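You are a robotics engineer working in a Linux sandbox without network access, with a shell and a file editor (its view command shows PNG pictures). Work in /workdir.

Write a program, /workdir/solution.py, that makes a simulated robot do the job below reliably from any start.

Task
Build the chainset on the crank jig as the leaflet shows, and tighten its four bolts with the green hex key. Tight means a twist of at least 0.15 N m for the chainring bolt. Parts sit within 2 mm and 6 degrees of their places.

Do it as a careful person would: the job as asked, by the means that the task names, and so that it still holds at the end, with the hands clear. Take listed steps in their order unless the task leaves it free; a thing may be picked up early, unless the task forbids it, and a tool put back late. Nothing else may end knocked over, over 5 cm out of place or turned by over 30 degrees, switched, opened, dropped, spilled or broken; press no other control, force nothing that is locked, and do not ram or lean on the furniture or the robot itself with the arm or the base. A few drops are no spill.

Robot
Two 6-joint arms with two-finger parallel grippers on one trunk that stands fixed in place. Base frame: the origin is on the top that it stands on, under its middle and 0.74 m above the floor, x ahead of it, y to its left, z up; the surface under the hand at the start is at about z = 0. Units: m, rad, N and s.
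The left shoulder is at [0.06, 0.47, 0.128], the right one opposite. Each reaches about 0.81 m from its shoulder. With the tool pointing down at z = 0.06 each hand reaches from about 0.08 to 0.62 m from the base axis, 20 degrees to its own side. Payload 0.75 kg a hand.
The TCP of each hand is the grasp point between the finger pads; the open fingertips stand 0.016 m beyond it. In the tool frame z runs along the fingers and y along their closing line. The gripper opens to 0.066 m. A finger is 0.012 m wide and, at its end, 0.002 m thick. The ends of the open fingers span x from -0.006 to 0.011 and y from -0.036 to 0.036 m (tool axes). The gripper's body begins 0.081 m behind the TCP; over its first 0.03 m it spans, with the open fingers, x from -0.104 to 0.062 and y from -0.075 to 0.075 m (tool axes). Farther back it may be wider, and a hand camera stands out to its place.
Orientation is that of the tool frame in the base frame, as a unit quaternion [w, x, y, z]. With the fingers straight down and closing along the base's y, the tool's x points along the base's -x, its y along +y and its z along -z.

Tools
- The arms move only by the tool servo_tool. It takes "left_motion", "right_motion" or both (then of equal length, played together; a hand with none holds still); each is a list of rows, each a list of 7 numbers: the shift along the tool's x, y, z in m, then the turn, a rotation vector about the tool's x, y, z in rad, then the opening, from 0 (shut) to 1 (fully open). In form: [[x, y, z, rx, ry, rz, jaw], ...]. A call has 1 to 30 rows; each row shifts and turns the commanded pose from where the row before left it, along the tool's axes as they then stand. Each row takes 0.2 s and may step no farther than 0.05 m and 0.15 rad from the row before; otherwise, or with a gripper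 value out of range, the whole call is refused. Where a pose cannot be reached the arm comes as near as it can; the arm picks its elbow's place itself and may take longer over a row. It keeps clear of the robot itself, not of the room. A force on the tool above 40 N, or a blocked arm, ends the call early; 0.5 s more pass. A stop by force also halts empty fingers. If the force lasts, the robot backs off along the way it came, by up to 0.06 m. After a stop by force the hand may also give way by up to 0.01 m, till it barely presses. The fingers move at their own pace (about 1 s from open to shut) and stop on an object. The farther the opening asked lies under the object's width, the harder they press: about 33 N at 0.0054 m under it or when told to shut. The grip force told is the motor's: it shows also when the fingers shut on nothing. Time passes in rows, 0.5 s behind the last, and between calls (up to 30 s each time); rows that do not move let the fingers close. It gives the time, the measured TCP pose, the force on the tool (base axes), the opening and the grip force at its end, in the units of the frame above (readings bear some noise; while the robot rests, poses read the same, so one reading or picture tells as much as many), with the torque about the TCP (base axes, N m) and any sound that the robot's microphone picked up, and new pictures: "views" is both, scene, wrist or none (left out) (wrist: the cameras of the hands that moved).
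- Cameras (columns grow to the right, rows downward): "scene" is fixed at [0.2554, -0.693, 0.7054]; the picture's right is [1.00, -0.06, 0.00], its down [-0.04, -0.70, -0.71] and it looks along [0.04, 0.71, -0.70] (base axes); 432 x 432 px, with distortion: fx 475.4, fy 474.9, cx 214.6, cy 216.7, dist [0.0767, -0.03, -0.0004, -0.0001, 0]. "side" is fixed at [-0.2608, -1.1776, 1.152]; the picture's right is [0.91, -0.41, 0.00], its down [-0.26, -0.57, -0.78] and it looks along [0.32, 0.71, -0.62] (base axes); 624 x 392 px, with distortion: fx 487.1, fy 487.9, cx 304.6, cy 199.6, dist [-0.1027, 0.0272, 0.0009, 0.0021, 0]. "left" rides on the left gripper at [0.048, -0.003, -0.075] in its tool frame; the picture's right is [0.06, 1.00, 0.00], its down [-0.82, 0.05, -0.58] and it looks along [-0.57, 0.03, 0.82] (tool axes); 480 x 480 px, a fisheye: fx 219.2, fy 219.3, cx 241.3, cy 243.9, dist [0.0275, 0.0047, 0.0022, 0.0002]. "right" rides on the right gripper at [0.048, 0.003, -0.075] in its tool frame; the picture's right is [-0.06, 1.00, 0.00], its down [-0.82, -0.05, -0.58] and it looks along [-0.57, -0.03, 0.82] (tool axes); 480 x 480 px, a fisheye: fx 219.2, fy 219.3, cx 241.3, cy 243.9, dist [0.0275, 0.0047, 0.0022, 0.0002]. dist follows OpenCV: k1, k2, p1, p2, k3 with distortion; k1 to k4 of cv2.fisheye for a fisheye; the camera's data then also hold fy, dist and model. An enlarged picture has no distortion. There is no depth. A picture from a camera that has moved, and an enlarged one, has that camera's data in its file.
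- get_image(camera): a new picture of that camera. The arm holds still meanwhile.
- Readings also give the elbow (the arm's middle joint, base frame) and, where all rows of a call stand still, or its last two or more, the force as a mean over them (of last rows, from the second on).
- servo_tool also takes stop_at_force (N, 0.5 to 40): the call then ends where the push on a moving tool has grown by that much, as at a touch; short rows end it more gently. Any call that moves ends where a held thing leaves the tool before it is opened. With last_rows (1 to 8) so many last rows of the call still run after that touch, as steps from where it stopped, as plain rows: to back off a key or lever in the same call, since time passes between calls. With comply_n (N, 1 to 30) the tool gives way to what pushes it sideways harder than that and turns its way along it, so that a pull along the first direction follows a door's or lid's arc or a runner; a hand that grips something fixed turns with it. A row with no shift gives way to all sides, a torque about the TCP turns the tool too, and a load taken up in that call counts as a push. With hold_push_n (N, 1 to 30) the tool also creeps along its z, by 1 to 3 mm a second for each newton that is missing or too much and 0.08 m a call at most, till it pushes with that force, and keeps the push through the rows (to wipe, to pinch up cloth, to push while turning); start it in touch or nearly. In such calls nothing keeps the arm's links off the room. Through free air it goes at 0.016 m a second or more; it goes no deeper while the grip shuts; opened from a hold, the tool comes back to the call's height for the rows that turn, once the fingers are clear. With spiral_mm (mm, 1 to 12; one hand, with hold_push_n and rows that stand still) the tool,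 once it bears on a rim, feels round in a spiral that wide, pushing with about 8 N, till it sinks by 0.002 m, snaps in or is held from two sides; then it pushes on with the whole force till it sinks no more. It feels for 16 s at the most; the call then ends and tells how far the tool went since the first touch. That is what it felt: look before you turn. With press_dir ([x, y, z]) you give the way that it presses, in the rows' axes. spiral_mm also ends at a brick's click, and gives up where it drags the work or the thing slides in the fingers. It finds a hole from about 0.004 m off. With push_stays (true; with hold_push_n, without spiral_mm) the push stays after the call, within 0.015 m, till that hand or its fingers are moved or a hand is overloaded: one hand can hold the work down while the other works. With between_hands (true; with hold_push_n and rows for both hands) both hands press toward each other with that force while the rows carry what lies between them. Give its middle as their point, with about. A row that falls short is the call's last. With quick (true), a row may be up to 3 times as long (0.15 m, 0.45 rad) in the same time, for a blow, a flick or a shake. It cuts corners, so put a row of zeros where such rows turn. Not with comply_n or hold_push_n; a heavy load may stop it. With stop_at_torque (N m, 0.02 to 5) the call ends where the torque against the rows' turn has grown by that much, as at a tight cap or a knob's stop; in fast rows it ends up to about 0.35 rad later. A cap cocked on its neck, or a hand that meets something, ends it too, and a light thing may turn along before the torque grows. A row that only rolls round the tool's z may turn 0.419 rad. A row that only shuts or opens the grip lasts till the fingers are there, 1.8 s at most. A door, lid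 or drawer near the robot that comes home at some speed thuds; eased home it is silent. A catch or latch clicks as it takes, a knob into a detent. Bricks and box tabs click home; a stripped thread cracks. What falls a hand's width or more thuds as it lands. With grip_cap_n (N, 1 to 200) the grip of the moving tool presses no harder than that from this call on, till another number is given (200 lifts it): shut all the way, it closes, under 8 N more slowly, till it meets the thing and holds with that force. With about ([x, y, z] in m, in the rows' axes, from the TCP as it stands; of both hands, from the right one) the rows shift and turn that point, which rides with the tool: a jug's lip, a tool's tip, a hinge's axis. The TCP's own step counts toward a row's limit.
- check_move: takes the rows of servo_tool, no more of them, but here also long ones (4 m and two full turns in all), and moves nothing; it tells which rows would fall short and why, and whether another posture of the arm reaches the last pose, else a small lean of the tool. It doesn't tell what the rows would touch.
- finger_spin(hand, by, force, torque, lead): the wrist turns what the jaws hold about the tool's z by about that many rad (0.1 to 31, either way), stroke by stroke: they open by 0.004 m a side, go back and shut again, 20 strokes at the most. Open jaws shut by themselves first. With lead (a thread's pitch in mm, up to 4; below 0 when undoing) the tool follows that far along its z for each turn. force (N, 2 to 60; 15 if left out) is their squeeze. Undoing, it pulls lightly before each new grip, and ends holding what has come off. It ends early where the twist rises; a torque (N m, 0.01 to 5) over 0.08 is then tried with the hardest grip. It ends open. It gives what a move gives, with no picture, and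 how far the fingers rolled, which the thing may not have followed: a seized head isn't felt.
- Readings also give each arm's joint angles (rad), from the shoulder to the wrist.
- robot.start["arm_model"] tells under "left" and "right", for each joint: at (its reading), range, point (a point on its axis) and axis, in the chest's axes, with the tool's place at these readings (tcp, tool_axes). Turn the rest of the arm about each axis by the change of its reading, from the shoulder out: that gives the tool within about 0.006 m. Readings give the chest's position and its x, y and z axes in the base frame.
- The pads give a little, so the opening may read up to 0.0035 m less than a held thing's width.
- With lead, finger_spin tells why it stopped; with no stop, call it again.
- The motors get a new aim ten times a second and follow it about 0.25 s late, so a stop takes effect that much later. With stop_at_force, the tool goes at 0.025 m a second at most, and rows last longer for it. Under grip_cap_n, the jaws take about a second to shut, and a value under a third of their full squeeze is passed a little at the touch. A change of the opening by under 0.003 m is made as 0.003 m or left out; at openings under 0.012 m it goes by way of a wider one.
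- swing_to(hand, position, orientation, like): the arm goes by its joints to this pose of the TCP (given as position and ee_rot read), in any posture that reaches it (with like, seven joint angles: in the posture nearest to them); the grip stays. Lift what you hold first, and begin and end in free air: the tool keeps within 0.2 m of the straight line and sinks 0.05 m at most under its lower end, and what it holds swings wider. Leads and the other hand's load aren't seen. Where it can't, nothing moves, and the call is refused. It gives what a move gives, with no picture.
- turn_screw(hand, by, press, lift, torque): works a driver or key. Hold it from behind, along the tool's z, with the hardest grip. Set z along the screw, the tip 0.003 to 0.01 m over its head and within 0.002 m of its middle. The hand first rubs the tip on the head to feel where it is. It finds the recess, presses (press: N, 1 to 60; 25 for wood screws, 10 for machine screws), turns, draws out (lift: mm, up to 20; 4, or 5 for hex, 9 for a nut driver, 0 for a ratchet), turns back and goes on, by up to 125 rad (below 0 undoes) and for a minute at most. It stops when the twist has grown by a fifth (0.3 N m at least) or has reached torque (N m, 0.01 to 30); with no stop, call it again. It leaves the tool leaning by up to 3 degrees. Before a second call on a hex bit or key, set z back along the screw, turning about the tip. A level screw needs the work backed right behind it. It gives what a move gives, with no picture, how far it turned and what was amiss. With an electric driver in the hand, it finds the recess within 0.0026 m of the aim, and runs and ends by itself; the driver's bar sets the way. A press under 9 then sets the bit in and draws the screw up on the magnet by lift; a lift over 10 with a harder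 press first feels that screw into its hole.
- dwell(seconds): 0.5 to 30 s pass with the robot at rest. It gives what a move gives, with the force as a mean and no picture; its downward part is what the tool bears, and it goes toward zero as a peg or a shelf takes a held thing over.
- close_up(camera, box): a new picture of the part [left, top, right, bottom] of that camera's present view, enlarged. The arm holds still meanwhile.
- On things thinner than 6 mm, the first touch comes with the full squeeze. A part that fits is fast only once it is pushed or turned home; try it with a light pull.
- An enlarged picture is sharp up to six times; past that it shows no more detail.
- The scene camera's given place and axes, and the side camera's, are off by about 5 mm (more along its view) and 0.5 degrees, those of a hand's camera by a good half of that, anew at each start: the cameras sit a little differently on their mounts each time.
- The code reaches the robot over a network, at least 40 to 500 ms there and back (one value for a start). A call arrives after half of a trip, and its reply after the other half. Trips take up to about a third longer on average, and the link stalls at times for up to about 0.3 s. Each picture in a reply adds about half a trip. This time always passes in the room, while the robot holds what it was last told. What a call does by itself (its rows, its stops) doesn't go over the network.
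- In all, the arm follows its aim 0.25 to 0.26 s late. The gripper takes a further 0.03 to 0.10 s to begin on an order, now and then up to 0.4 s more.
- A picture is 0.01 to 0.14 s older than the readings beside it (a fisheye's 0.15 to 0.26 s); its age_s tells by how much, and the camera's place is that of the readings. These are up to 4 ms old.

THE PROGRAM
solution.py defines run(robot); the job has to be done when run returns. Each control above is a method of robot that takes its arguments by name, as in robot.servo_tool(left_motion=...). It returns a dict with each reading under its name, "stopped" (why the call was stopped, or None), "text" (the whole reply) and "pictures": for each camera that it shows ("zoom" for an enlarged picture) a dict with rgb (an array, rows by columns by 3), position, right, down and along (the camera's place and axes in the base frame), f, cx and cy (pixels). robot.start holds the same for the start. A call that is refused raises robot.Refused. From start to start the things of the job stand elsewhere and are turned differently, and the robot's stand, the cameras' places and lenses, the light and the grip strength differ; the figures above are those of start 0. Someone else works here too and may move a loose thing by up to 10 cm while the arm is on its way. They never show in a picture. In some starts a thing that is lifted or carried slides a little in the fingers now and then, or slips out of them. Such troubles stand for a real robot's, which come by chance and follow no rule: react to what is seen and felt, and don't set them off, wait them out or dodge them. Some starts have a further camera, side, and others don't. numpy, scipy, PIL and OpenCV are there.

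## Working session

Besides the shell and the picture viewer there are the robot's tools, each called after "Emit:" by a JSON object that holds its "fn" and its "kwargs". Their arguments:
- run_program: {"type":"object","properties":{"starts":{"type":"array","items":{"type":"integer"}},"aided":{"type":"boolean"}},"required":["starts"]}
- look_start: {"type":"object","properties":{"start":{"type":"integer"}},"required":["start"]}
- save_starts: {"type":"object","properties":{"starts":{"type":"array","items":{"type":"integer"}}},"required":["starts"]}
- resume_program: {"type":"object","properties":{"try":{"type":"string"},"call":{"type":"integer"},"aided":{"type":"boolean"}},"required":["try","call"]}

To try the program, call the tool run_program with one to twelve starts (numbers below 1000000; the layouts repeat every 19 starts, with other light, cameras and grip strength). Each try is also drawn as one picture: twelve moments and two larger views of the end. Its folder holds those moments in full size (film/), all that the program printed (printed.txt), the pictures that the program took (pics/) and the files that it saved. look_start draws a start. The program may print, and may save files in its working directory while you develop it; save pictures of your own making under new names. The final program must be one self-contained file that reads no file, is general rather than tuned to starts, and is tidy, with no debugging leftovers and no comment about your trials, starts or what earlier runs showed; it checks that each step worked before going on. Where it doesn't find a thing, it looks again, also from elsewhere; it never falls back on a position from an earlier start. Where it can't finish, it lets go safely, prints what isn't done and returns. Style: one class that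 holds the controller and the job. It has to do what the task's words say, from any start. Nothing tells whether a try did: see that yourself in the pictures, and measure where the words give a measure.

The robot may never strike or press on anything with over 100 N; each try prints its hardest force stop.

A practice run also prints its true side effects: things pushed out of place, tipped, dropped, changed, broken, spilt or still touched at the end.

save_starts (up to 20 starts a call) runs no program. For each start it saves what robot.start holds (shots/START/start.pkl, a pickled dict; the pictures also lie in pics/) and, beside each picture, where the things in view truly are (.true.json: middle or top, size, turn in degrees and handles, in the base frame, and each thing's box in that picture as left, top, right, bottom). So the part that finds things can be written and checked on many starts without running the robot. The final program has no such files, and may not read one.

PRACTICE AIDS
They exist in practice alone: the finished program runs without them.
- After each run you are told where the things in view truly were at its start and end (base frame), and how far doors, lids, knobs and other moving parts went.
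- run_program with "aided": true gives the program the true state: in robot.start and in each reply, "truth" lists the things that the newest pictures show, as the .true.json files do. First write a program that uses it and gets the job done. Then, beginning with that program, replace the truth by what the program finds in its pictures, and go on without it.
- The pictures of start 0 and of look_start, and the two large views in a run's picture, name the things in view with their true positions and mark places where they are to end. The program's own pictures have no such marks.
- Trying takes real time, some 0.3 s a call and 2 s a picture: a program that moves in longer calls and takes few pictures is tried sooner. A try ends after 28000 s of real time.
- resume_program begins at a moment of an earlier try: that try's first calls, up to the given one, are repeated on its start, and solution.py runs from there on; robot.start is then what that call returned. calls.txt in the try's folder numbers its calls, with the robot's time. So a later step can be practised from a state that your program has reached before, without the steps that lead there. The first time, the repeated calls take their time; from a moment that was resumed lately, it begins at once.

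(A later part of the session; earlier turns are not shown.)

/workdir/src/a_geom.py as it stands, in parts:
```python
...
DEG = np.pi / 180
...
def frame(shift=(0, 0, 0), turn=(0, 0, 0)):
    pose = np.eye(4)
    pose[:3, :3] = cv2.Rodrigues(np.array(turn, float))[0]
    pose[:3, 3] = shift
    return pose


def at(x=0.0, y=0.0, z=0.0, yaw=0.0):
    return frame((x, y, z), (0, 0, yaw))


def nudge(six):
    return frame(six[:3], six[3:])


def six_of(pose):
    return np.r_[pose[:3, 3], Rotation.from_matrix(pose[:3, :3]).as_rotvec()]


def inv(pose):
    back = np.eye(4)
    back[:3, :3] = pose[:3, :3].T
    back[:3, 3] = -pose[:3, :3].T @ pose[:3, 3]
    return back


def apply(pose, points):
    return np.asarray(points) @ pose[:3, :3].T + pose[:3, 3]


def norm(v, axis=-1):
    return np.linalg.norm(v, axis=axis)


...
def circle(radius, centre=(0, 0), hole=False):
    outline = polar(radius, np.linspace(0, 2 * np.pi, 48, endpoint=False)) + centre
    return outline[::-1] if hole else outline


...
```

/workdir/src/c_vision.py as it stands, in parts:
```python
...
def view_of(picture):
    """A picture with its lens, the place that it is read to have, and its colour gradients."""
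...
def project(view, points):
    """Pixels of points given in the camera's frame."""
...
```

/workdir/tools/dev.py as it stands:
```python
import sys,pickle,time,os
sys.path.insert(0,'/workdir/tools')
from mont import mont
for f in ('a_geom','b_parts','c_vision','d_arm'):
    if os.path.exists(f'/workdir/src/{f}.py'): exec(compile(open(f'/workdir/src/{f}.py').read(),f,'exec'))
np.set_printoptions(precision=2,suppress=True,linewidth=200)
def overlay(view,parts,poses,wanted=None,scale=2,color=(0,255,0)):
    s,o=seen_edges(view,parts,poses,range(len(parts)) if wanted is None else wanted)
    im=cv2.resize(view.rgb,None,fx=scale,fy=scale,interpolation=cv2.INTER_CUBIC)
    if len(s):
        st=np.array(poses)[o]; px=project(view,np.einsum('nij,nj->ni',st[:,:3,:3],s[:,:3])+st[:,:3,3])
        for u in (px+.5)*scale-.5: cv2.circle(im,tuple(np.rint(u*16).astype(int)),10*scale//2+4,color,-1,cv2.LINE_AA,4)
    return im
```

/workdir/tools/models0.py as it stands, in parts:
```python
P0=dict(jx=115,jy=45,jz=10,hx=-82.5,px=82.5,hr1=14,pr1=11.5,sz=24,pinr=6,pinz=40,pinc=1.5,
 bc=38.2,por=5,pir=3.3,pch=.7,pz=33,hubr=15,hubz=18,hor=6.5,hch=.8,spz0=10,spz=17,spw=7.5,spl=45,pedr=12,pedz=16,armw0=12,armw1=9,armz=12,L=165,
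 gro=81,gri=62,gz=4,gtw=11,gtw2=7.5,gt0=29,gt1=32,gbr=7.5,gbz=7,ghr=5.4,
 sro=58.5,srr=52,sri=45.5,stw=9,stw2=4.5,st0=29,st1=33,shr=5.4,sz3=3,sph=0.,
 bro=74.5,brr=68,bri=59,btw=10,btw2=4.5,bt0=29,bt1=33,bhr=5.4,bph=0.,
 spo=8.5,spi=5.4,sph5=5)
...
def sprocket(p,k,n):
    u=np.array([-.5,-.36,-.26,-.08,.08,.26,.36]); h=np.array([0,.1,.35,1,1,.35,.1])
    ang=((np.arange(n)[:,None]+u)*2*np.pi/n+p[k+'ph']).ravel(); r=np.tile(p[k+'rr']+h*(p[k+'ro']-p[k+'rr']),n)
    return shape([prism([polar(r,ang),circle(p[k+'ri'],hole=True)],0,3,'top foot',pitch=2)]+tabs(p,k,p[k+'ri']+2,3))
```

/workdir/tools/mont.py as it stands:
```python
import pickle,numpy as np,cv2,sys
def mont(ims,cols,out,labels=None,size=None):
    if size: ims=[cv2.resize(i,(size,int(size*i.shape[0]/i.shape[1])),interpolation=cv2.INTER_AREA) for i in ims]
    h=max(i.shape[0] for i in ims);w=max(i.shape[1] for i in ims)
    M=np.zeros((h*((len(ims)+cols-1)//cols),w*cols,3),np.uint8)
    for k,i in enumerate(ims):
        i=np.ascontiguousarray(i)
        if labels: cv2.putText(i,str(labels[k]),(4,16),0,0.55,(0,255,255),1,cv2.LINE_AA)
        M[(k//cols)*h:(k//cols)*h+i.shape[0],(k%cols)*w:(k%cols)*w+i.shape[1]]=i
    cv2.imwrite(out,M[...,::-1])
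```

View /workdir/pics/m.png

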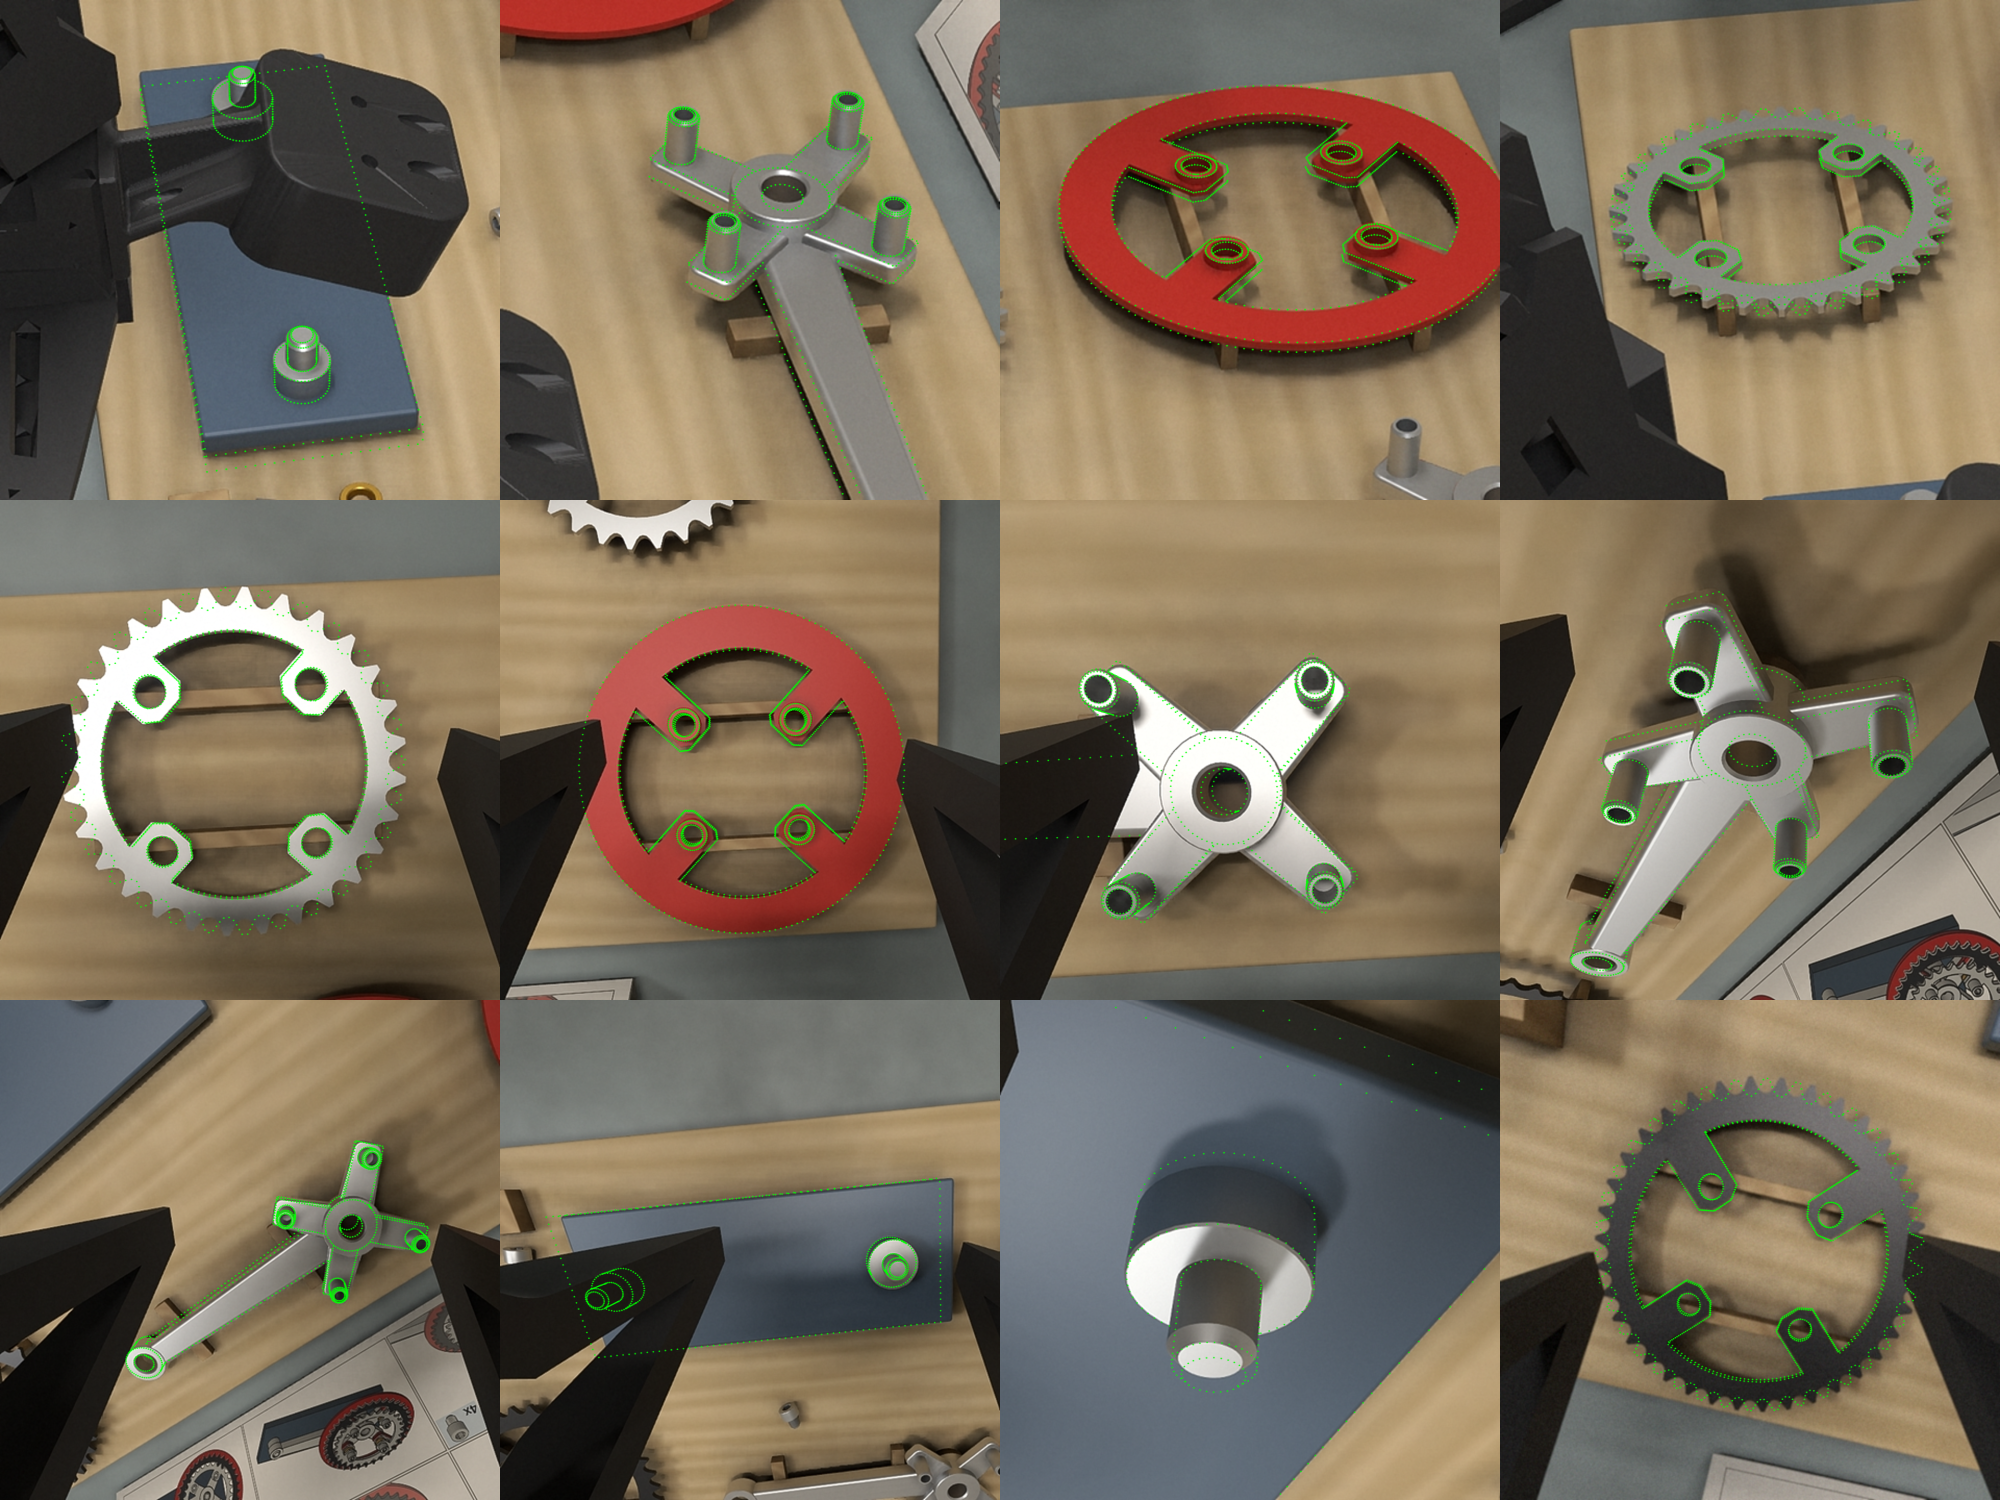

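```bash
cd /workdir && cat > src/d_arm.py <<'E'
# ---------------------------------------------------------------- arms

SHOULDER = {'left': np.array([60.0, 470.0, 128.0]), 'right': np.array([60.0, -470.0, 128.0])}
MIRROR = {'left': np.array([-1, 1, 1, -1, 1, -1]), 'right': np.ones(6)}
UPPER_ARM, FOREARM, HAND = (59.55, 300.0), 300.0, 199.7
JOINT_LOW = np.array([-3.054, -1.815, 0.20, -3.054, -1.832, -3.054])
JOINT_HIGH = np.array([3.054, 1.221, 3.106, 3.054, 2.199, 3.054])
JOINT_AXES = np.array([EZ, EY, EY, EX, EY, EX])
LINKS = [np.eye(4), frame((UPPER_ARM[0], 0, UPPER_ARM[1]), (0, -np.pi / 2, 0)), at(FOREARM), np.eye(4), np.eye(4),
         frame((HAND, 0, 0), (0, np.pi / 2, 0))]


def chain(side, joints):
    """The frames that the six joints turn, and the tool's."""
    pose, frames = frame(SHOULDER[side]), []
    for axis, angle, link in zip(JOINT_AXES, joints, LINKS):
        frames.append(pose @ frame(turn=axis * angle))
        pose = frames[-1] @ link
    return frames + [pose]


def forward(side, joints):
    return chain(side, joints)[-1]


def jacobian(side, joints):
    """Shift of the TCP and turn of the tool (base axes) for each joint."""
    *frames, tool = chain(side, joints)
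    axes = np.array([f[:3, :3] @ axis for f, axis in zip(frames, JOINT_AXES)])
    return np.c_[np.cross(axes, tool[:3, 3] - np.array(frames)[:, :3, 3]), axes].T


def backward(side, tool):
    """Joint angles (elbow up, wrist bent down) for a tool pose, or None where it is too far."""
    wrist = tool[:3, 3] - HAND * tool[:3, 2] - SHOULDER[side]
    upper, span = np.hypot(*UPPER_ARM), norm(wrist)
    if not 120 < span < upper + FOREARM:
        return None
    slant = np.arctan2(*UPPER_ARM)
    lift = np.arccos((upper ** 2 + span ** 2 - FOREARM ** 2) / (2 * upper * span))
    bend = np.pi - np.arccos((upper ** 2 + FOREARM ** 2 - span ** 2) / (2 * upper * FOREARM))
    joints = [np.arctan2(wrist[1], wrist[0]), np.arccos(wrist[2] / span) - lift - slant, bend + slant]
    forearm = frame(turn=EZ * joints[0]) @ frame(turn=EY * (joints[1] + joints[2] - np.pi / 2))
    m = forearm[:3, :3].T @ tool[:3, :3] @ LINKS[-1][:3, :3].T
    return np.array(joints + [np.arctan2(m[1, 0], -m[2, 0]), np.arccos(np.clip(m[0, 0], -1, 1)),
                              np.arctan2(m[0, 1], m[0, 2])])


def leeway(side, tool):
    """How far the joints stay from their ends and from a stretched elbow or wrist (negative: out of reach)."""
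    joints = backward(side, tool)
    if joints is None:
        return -1.0
    return min((joints - JOINT_LOW).min(), (JOINT_HIGH - joints).min(), joints[2] - 0.4, joints[4] - 0.2)


def hand_pose(point, heading, lean=0.0):
    """Tool pose at a point: its camera faces along `heading`, and its wrist leans that way by `lean`."""
    return at(*point, heading) @ frame(turn=(0, np.pi + lean, 0))


E
python3 - <<'E'
exec(open('/workdir/tools/dev.py').read())
L=pickle.load(open('/workdir/runs/004_start0/log.pkl','rb'))
np.set_printoptions(precision=4)
for l in L[::3]:
    h=l['h']
    if h=='scene':continue
    r=l['r']; q=np.delete(r[h+'_joint angles'],2)*MIRROR[h]
    e=r[h+'_ee_rot']; T=np.eye(4); T[:3,:3]=Rotation.from_quat([*e[1:],e[0]]).as_matrix(); T[:3,3]=np.array(r[h+'_position'])*1000
    C=np.eye(4); C[:3,:3]=l['cmd'][1]; C[:3,3]=l['cmd'][0]*1000
    print(h,six_of(inv(T)@forward(h,q)).round(3),(backward(h,T)-q).round(3), (backward(h,T)-backward(h,C)).round(3) if backward(h,C) is not None else None)
for l in L:
    if l['kind']=='pic' and l['h']!='scene' and l['box']:
        h=l['h'];r=l['r'];e=r[h+'_ee_rot']; T=np.eye(4); T[:3,:3]=Rotation.from_quat([*e[1:],e[0]]).as_matrix(); T[:3,3]=np.array(r[h+'_position'])*1000
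        print(h,six_of(inv(T)@view_of(l['pic']).read))
for s in range(0,19,3):
    st=pickle.load(open(f'/workdir/shots/{s}/start.pkl','rb'))
    for h in('left','right'):
        am=st['arm_model'][h]; T=np.eye(4); T[:3,:3]=np.array(am['tool_axes']).T; T[:3,3]=np.array(am['tcp'])*1000+[0,0,128]
        p=st['pictures'][h]
        print(s,h,six_of(inv(T)@view_of(p).read),six_of(inv(T)@forward(h,np.delete(am['at'],2)*MIRROR[h])),p['f'],p['cx'],p['cy'],p['rgb'].shape)
E
```

```text
right [ 0.077  0.128 -0.308 -0.001 -0.001 -0.003] [-0.001  0.     0.001  0.    -0.     0.002] [-0.002  0.002 -0.001  0.005 -0.011  0.002]
left [-0.213  0.076 -0.451  0.002  0.001 -0.   ] [-0.002 -0.     0.001  0.001 -0.001 -0.001] [-0.002 -0.014  0.012 -0.    -0.006 -0.004]
left [ 0.022 -0.066  0.157 -0.002  0.001  0.001] [ 0.001 -0.001  0.001 -0.001 -0.001 -0.   ] [ 0.003 -0.019  0.02  -0.009 -0.012  0.004]
left [ 0.465  0.027 -0.652  0.    -0.001  0.001] [ 0.     0.004 -0.006 -0.001  0.002 -0.001] None
left [-0.198  0.173 -0.264 -0.002 -0.001  0.   ] [ 0.     0.001  0.    -0.001  0.001  0.001] [ 0.026 -0.029  0.065 -0.008 -0.01   0.03 ]
left [ 0.502 -0.356 -0.255 -0.001  0.001 -0.   ] [ 0.001  0.002 -0.003 -0.    -0.     0.001] None
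left [ 0.332  0.063 -0.402  0.     0.001  0.001] [-0.     0.     0.001  0.001 -0.001 -0.001] [ 0.013 -0.214  0.453  0.038 -0.225  0.113]
left [ 0.245  0.043  0.163 -0.001  0.     0.   ] [ 0.     0.    -0.001 -0.001  0.     0.001] [ 0.038 -0.064  0.149 -0.009 -0.105  0.088]
right [ 0.277 -0.178  0.22  -0.001  0.002 -0.002] [ 0.001  0.001 -0.002 -0.001 -0.001  0.002] [-0.     0.    -0.009  0.008  0.004  0.003]
right [-0.137  0.308 -0.662 -0.002 -0.002 -0.   ] [-0.     0.001 -0.    -0.001  0.001  0.   ] [-0.006  0.029  0.003  0.004  0.002 -0.002]
right [-0.15   0.505 -0.393 -0.001 -0.001 -0.002] [-0.001  0.001 -0.    -0.     0.001  0.001] [-0.008  0.016 -0.007  0.002  0.012 -0.004]
right [-0.069  0.033  0.203 -0.     0.002  0.   ] [ 0.001 -0.001  0.    -0.001 -0.     0.001] [ 0.002  0.004  0.011  0.001 -0.011 -0.007]
right [-0.427 -0.18   0.498 -0.     0.001  0.   ] [ 0.001 -0.001 -0.    -0.001  0.001  0.001] [-0.003 -0.019  0.006  0.002  0.006 -0.006]
right [-0.343  0.119 -0.033 -0.001  0.     0.   ] [ 0.001 -0.     0.    -0.001  0.001  0.001] [-0.005  0.018 -0.008  0.002  0.008 -0.008]
right [ 0.207 -0.009 -0.037  0.002  0.001  0.001] [-0.001 -0.001  0.001  0.    -0.002 -0.001] [ 0.001  0.006  0.014  0.005 -0.008 -0.001]
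right [ 0.342 -0.133 -0.098  0.     0.001 -0.001] [ 0.    -0.     0.     0.001 -0.     0.001] [-0.011 -0.012  0.014  0.013  0.001 -0.014]
right [-0.171  0.083 -0.391 -0.001 -0.001 -0.002] [ 0.     0.001  0.001 -0.    -0.     0.003] [-0.008  0.005  0.005  0.01  -0.009 -0.007]
left [ 47.7099  -2.7741 -75.3716  -0.4898  -0.4611   1.4588]
left [ 48.0636  -2.972  -75.1839  -0.4909  -0.4608   1.4594]
left [ 48.0617  -3.0127 -74.9649  -0.4917  -0.4629   1.4589]
left [ 47.8535  -3.0479 -74.6772  -0.4906  -0.4599   1.4593]
left [ 47.8535  -3.0479 -74.6772  -0.4906  -0.4599   1.4593]
left [ 47.9385  -2.8791 -74.4665  -0.489   -0.4567   1.4594]
left [ 48.0227  -3.0992 -75.1103  -0.4908  -0.4614   1.4596]
left [ 47.8361  -2.9171 -74.8893  -0.4904  -0.4606   1.4588]
right [ 47.9334   3.2655 -75.6093  -0.4708  -0.4971   1.5742]
right [ 47.9665   3.4063 -75.9558  -0.471   -0.4984   1.574 ]
right [ 47.9756   3.6775 -75.7795  -0.4709  -0.4989   1.573 ]
right [ 47.7435   3.4615 -75.6444  -0.4692  -0.4973   1.5749]
right [ 47.8422   3.4503 -75.7768  -0.4692  -0.4964   1.5748]
right [ 47.9003   3.2359 -75.3826  -0.4698  -0.4977   1.5747]
right [ 48.0399   3.5009 -75.841   -0.47    -0.4976   1.5735]
right [ 47.7883   3.4213 -75.845   -0.4696  -0.4975   1.5724]
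0 left [ 47.5904  -2.8771 -75.2212  -0.4904  -0.4612   1.4588] [ 0.0939  0.0389 -0.0652  0.      0.0007  0.0007] 219.2 241.3 243.9 (480, 480, 3)
0 right [ 47.8492   3.4911 -75.8199  -0.4698  -0.4975   1.5738] [ 0.0913 -0.0199  0.0253  0.      0.0009 -0.0008] 219.2 241.3 243.9 (480, 480, 3)
3 left [ 47.7868  -2.9474 -75.2574  -0.4912  -0.462    1.4606] [ 0.0519  0.0533 -0.0512  0.      0.0008  0.0007] 219.2 241.3 243.9 (480, 480, 3)
3 right [ 48.0498   3.4018 -75.6998  -0.4702  -0.498    1.5753] [ 0.0861 -0.0146  0.0542  0.0001  0.001  -0.0009] 219.2 241.3 243.9 (480, 480, 3)
6 left [ 47.8693  -2.6005 -75.0154  -0.4902  -0.46     1.4586] [ 0.0763  0.0106  0.0319 -0.      0.0008  0.0007] 219.2 241.3 243.9 (480, 480, 3)
6 right [ 47.7289   3.5516 -75.773   -0.4692  -0.4965   1.5733] [ 0.0236  0.0135 -0.0095 -0.      0.0008 -0.0007] 219.2 241.3 243.9 (480, 480, 3)
9 left [ 47.9278  -2.7401 -75.0877  -0.4898  -0.4616   1.461 ] [ 0.1311 -0.0086 -0.0598  0.0001  0.0008  0.0009] 219.2 241.3 243.9 (480, 480, 3)
9 right [ 47.7589   3.5123 -75.9047  -0.4684  -0.4977   1.5762] [ 0.1003  0.0554  0.0411 -0.      0.0008 -0.0008] 219.2 241.3 243.9 (480, 480, 3)
12 left [ 47.8672  -2.9247 -75.0437  -0.4882  -0.4625   1.4591] [ 0.0806  0.0814 -0.0089 -0.0001  0.0008  0.0006] 219.2 241.3 243.9 (480, 480, 3)
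12 right [ 48.1354   3.3804 -75.692   -0.4675  -0.4992   1.5737] [ 0.0963  0.0256  0.0235 -0.0001  0.0008 -0.0007] 219.2 241.3 243.9 (480, 480, 3)
15 left [ 47.7927  -2.9191 -75.1665  -0.4899  -0.4617   1.461 ] [ 0.1461 -0.0333  0.0315 -0.0002  0.001   0.0009] 219.2 241.3 243.9 (480, 480, 3)
15 right [ 47.9876   3.6089 -75.912   -0.4687  -0.4984   1.5758] [ 0.0625  0.0204 -0.0335  0.0001  0.0009 -0.0008] 219.2 241.3 243.9 (480, 480, 3)
18 left [ 47.6764  -2.7106 -75.2145  -0.4894  -0.4614   1.4589] [ 0.0525 -0.0091 -0.058   0.0002  0.0008  0.001 ] 219.2 241.3 243.9 (480, 480, 3)
18 right [ 47.8984   3.3464 -76.0063  -0.4683  -0.4976   1.5738] [ 0.025  -0.0422 -0.0049  0.0002  0.0009 -0.0008] 219.2 241.3 243.9 (480, 480, 3)
```

```bash
cd /workdir && cat > tools/base.py <<'E'
import pickle
def read_pose(r,h):
    e=r[h+'_ee_rot']; T=np.eye(4); T[:3,:3]=Rotation.from_quat([*e[1:],e[0]]).as_matrix(); T[:3,3]=np.array(r[h+'_position'])*1000; return T
class X:
    def __init__(s,robot):
        s.robot=robot; s.r=robot.start; s.cmd={h:read_pose(s.r,h) for h in('left','right')}; s.log=[]; s.jaw={'left':1,'right':1}
        s.views={h:view_of(p) for h,p in robot.start['pictures'].items()}
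        s.mount={h:inv(s.cmd[h])@s.views[h].read for h in s.cmd}
    def go(s,h,T=None,jaw=None,step=30,extra=0,tag='',**kw):
        T0=s.cmd[h]
        if T is None: T=T0
        if jaw is None: jaw=s.jaw[h]
        s.jaw[h]=jaw
        q0,q1=backward(h,T0),backward(h,T)
        n=int(max(norm(T[:3,3]-T0[:3,3])/step,np.abs(q1-q0).max()/0.08,norm(six_of(inv(T0)@T)[3:])/0.08))+1
        rows=[];prev=T0
        for i in range(1,n+1):
            Ti=forward(h,q0+(q1-q0)*i/n); d=six_of(inv(prev)@Ti); prev=Ti
            rows.append([*map(float,d[:3]/1000),*map(float,d[3:]),jaw])
        rows+=[[0]*6+[jaw]]*extra
        while rows:
            s.r=s.robot.servo_tool(**{h+'_motion':rows[:30]},**kw); rows=rows[30:]
        s.cmd[h]=T
        for l in s.r['text'].split('\n'):
            if 'reach' in l or 'stop' in l: print(l)
        s.log.append(dict(kind='move',h=h,tag=tag,cmd=T,r={k:v for k,v in s.r.items() if k not in('pictures',)}))
        return s.r
    def zoom(s,h,target,half,tag=''):
        v=s.views[h]; C=read_pose(s.r,h)@s.mount[h] if h in s.cmd else v.read
        u=np.clip(project(v,apply(inv(C),target)),half,v.size-half)
        return s.box(h,[int(u[0]-half),int(u[1]-half),int(u[0]+half),int(u[1]+half)],tag)
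    def box(s,h,box,tag=''):
        r=s.robot.close_up(camera=h,box=box)
        s.log.append(dict(kind='pic',h=h,tag=tag,box=box,pic=r['pictures']['zoom'],cmd=s.cmd.get(h),r={k:v for k,v in s.r.items() if k!='pictures'}))
        return r['pictures']['zoom']
    def full(s,h,tag=''):
        r=s.robot.get_image(camera=h)
        s.log.append(dict(kind='pic',h=h,tag=tag,box=None,pic=r['pictures'][h],cmd=s.cmd.get(h),r={k:v for k,v in s.r.items() if k!='pictures'}))
    def save(s): pickle.dump(s.log,open('log.pkl','wb'))
E
cat > exp.py <<'E'
def run(robot):
    x=X(robot)
    B=at(359,36,0,-84*DEG); W=lambda *l:apply(B,l)
    x.go('right',hand_pose([200,-350,250],0))
    x.go('left',hand_pose([200,330,200],0),extra=2)
    # hysteresis
    T=hand_pose(W(-225,-96,110),-20*DEG,25*DEG); x.go('left',T,extra=3); q0=backward('left',T); print(q0)
    for j in range(6):
        seq=list(range(1,9))+list(range(7,-9,-1))+list(range(-7,1))
        for n,k in enumerate(seq):
            q=q0.copy(); q[j]+=k*0.005
            x.go('left',forward('left',q),tag=f'hy{j}',extra=1)
            if n%2: x.box('left',[140,120,340,320],f'hy{j}')
    rng=np.random.default_rng(0)
    def look(h,n,t,rad,count,zmin=85):
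        k=0
        for _ in range(3000):
            if k==count: break
            R=hand_pose([0,0,0],rng.uniform(-2.2,2.2),rng.uniform(-35,35)*DEG)
            dist=rng.uniform(1,1.3)*max(rad*3,120)
            R[:3,3]=t-R[:3,:3]@(np.array([48,0,-75])+np.array([-.3,0,.954])*dist)
            if leeway(h,R)<.15 or R[2,3]<zmin: continue
            body=apply(R,[[-104,0,-81],[62,0,-81],[0,0,0],[-104,0,-140]])
            if body[:,0].max()>520 or body[:,0].min()<110 or body[:,2].min()<zmin: continue
            up=x.cmd[h].copy(); up[2,3]+=30
            if leeway(h,up)>0: x.go(h,up)
            x.go(h,R,extra=3); x.zoom(h,t,min(170,int(1.25*220*rad/dist)+14),n); k+=1
        print(n,k)
    look('left','small',W(-225,-96,27),60,5)
    look('left','guard',W(-265,70,30),80,5)
    look('left','crankhub',W(-75,100,45),45,6)
    look('left','crank',W(-20,100,45),85,3)
    look('left','jig',W(20,-75,30),100,5)
    look('left','hubpin',W(-40,-75,40),40,4)
    x.go('left',hand_pose([200,330,200],0),extra=2)
    for jaw in(1,.6,.3,.1,0):
        x.go('left',jaw=jaw,extra=4); x.box('left',[130,130,350,350],'finger'); x.full('left','fingerfull')
    x.go('left',jaw=1)
    look('right','big',W(225,75,27),75,6,140)
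    look('right','pedal',W(80,100,37),40,4)
    look('right','pedalpin',W(115,-75,40),45,4,100)
    look('right','spacers',W(245,-90,22),75,6,140)
    look('right','spacer',W(195,-75,22),28,4,100)
    look('right','key',W(345,-10,70),60,6,150)
    # fingers of the left hand seen by the right camera
    x.go('right',hand_pose([250,-250,250],0))
    x.go('right',hand_pose([300,-150,200],-90*DEG,-25*DEG))
    for hd in (0,-90,90):
        x.go('left',hand_pose([300,30,110],hd*DEG),jaw=.5,extra=3)
        x.zoom('right',np.array([300,30,140]),60,'lfinger'); x.zoom('scene',np.array([300,30,170]),60,'lfinger')
    x.save()
E
cat src/a_geom.py src/c_vision.py src/d_arm.py tools/base.py exp.py > solution.py
```

```text
(no output)
```

Emit:
{"fn": "run_program", "kwargs": {"starts": [0]}}

```text
start 0: the program ran to its end; ended at 584 s after 496 calls; force stops 0; side effects: none; picture: runs/005_start0/film.png
truly, at the start (base frame, m): crank arm middle [0.458, 0.05, 0.037], turned -84.0 degrees; chain guard middle [0.402, 0.306, 0.028], turned -84.0 degrees; big chainring middle [0.457, -0.181, 0.026], turned -84.0 degrees; small chainring middle [0.241, 0.249, 0.026], turned -84.0 degrees; chainring spacer middle [0.318, -0.165, 0.023], turned -84.0 degrees; chainring spacer middle [0.322, -0.201, 0.023], turned -84.0 degrees; chainring spacer middle [0.325, -0.236, 0.023], turned -84.0 degrees; chainring spacer middle [0.329, -0.272, 0.023], turned -84.0 degrees; chainring bolt middle [0.212, -0.196, 0.006], turned -174.0 degrees; chainring bolt middle [0.4, -0.004, 0.018], turned 112.0 degrees; chainring bolt middle [0.285, -0.167, 0.018], turned 81.0 degrees; chainring bolt middle [0.413, -0.339, 0.006], turned -126.0 degrees; chainset board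 middle [0.359, 0.036, 0.024], turned -84.0 degrees; crank jig middle [0.289, -0.012, 0.032], turned -84.0 degrees; hex key middle [0.385, -0.309, 0.064], turned 6.0 degrees; chainset leaflet middle [0.642, 0.051, 0.133], turned -83.0 degrees
truly, at the end (base frame, m): crank arm middle [0.458, 0.05, 0.037], turned -84.0 degrees; chain guard middle [0.402, 0.306, 0.028], turned -84.0 degrees; big chainring middle [0.457, -0.181, 0.026], turned -84.0 degrees; small chainring middle [0.241, 0.249, 0.026], turned -84.0 degrees; chainring spacer middle [0.318, -0.165, 0.023], turned -84.0 degrees; chainring spacer middle [0.322, -0.201, 0.023], turned -84.0 degrees; chainring spacer middle [0.325, -0.236, 0.023], turned -84.0 degrees; chainring spacer middle [0.329, -0.272, 0.023], turned -84.0 degrees; chainring bolt middle [0.212, -0.196, 0.006], turned -174.0 degrees; chainring bolt middle [0.4, -0.004, 0.018], turned 112.0 degrees; chainring bolt middle [0.285, -0.167, 0.018], turned 81.0 degrees; chainring bolt middle [0.413, -0.339, 0.006], turned -126.0 degrees; crank jig middle [0.289, -0.012, 0.032], turned -84.0 degrees; chainset board middle [0.359, 0.036, 0.024], turned -84.0 degrees; hex key middle [0.385, -0.309, 0.064], turned 6.0 degrees; chainset leaflet middle [0.642, 0.051, 0.133], turned -83.0 degrees
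[-0.76537638  0.09945607  1.91810484 -0.17190567  1.5277969  -0.37367082]
small 5
guard 5
crankhub 6
crank 3
jig 5
hubpin 4
big 6
pedal 4
pedalpin 4
spacers 6
spacer 0
key 6
```

```bash
ls /workdir/runs
```

```text
002_start1
003_start0
004_start0
005_start0
```

```bash
cd /workdir && python3 -c "import matplotlib; print(matplotlib.__version__)"; cat >> tools/dev.py <<'E'
def read_pose(r,h):
    e=r[h+'_ee_rot']; T=np.eye(4); T[:3,:3]=Rotation.from_quat([*e[1:],e[0]]).as_matrix(); T[:3,3]=np.array(r[h+'_position'])*1000; return T
def read_joints(r,h):
    q=np.delete(r[h+'_joint angles'],2)*MIRROR[h]; T=read_pose(r,h); F=forward(h,q); J=jacobian(h,q)
    e=np.r_[T[:3,3]-F[:3,3],Rotation.from_matrix(T[:3,:3]@F[:3,:3].T).as_rotvec()]
    w=np.r_[[1/.1]*3,[1/.001]*3]
    return q+np.linalg.lstsq(np.vstack([J*w[:,None],np.eye(6)/.0006]),np.r_[e*w,np.zeros(6)],rcond=None)[0]
def plot(series,size=(480,360),title=''):
    im=np.full((size[1],size[0],3),255,np.uint8); A=np.vstack([np.c_[x,y] for x,y in series]); lo,hi=A.min(0),A.max(0); hi=hi+1e-9
    cols=[(0,0,200),(200,0,0),(0,150,0),(200,120,0),(150,0,150),(0,150,150),(0,0,0)]
    for (x,y),c in zip(series,cols):
        u=(np.c_[x,y]-lo)/(hi-lo)*(np.array(size)-60)+30; u[:,1]=size[1]-u[:,1]; u=u.astype(np.int32)
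        cv2.polylines(im,[u],False,c,1,cv2.LINE_AA)
        for p in u: cv2.circle(im,tuple(p),2,c,-1)
    cv2.putText(im,f'{title} x[{lo[0]:.3g},{hi[0]:.3g}] y[{lo[1]:.3g},{hi[1]:.3g}]',(4,16),0,.5,(0,0,0),1,cv2.LINE_AA)
    return im
E
cat > tools/t2.py <<'E'
exec(open('/workdir/tools/dev.py').read()); exec(open('/workdir/tools/models0.py').read())
L=pickle.load(open('/workdir/runs/005_start0/log.pkl','rb'))
B=at(359,36,0,-84*DEG); part=sprocket(P0,'s',28); T=B@at(-225,-95,24)
mount=nudge(np.array([47.8,-2.8,-75.2,-.49,-.4615,1.4595]))
ims=[];ims2=[]
for j in range(6):
    M=[l for l in L if l['tag']==f'hy{j}' and l['kind']=='move']
    c=np.array([backward('left',l['cmd']) for l in M]); q=np.array([read_joints(l['r'],'left') for l in M])
    ims.append(plot([(c[:,j]*1e3,(q[:,j])*1e3),(c[:,j]*1e3,c[:,j]*1e3)],title=f'j{j} cmd/read'))
    print(j,'others range',np.ptp(q,axis=0)*1e3,'mean err',(q-c).mean(0)*1e3,'F',M[7]['r']['left_contact_force'],M[23]['r']['left_contact_force'])
    Pq=[];Tq=[]
    for l in L:
        if l['tag']==f'hy{j}' and l['kind']=='pic':
            v=view_of(l['pic']); sd=np.r_[[6,6,6],[.04]*3]
            place=lambda x:[inv(v.read@nudge(x*sd))@T]
            r=fit(v,[part],place,6,[0]); C=v.read@nudge(r.x*sd)
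            qr=backward('left',v.read@inv(mount)); Pq.append(qr); Tq.append(C)
    Pq=np.array(Pq)
    # true motion of joint j from where the ring lies in the camera
    o=np.array([apply(inv(C),T[:3,3]) for C in Tq]); yaw=np.array([six_of(inv(inv(Tq[0])@T)@inv(C)@T)[5] for C in Tq])
    f=lambda q:(lambda D:np.r_[D[:2,3],six_of(inv(inv(forward('left',Pq[0])@mount)@T)@D)[5]*40])(inv(forward('left',q)@mount)@T)
    g=(f(Pq[0]+np.eye(6)[j]*1e-3)-f(Pq[0]))
    meas=np.c_[o[:,:2],yaw*40]; t=(meas-meas.mean(0))@g/(g@g)
    rr=(Pq[:,j]-Pq[:,j].mean())*1e3
    ims2.append(plot([(rr,t),(rr,rr)],title=f'j{j} read/true'))
mont(ims+ims2,3,'/workdir/pics/m.png')
E
python3 tools/t2.py
```

```text
0 others range [75.12  2.14  2.11  2.78  0.92  4.33] mean err [  0.19 -10.69   6.24  -0.21  -7.73   1.22] F [-2.6, 1.8, 0.4] [-0.2, 1.1, 0.3]
1 others range [ 1.29 44.2   3.42  2.47  6.08  5.31] mean err [ 1.94  3.51  4.39  0.02 -4.34  2.68] F [-1.4, 2.3, -0.5] [1.6, -1.5, -1.2]
2 others range [ 2.22  5.94 66.74  5.19  3.82  7.11] mean err [  2.16 -10.08   0.81  -1.24  -3.2    1.05] F [0.3, -0.3, 1.4] [-2.3, 2.6, -0.6]
3 others range [ 4.46  1.06  2.35 74.89  1.35  5.37] mean err [ 0.1  -8.66 -2.41  0.29 -3.4   1.28] F [-1.2, -0.2, 0.9] [0.2, 0.6, 0.2]
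4 others range [ 4.29  2.2   1.7   6.34 70.2   2.55] mean err [ 0.4  -7.98 -1.99 -0.81 -3.26  1.93] F [-0.3, 0.0, 0.3] [0.2, -0.8, 1.1]
5 others range [ 3.69  1.18  0.83  5.58  2.95 76.13] mean err [ 1.14 -7.46 -2.03  0.32 -3.71  1.32] F [-1.7, 0.7, 0.3] [-0.5, -0.1, 0.7]Traceback (most recent call last):
  File "<string>", line 1, in <module>
    import matplotlib; print(matplotlib.__version__)
    ^^^^^^^^^^^^^^^^^
ModuleNotFoundError: No module named 'matplotlib'
```

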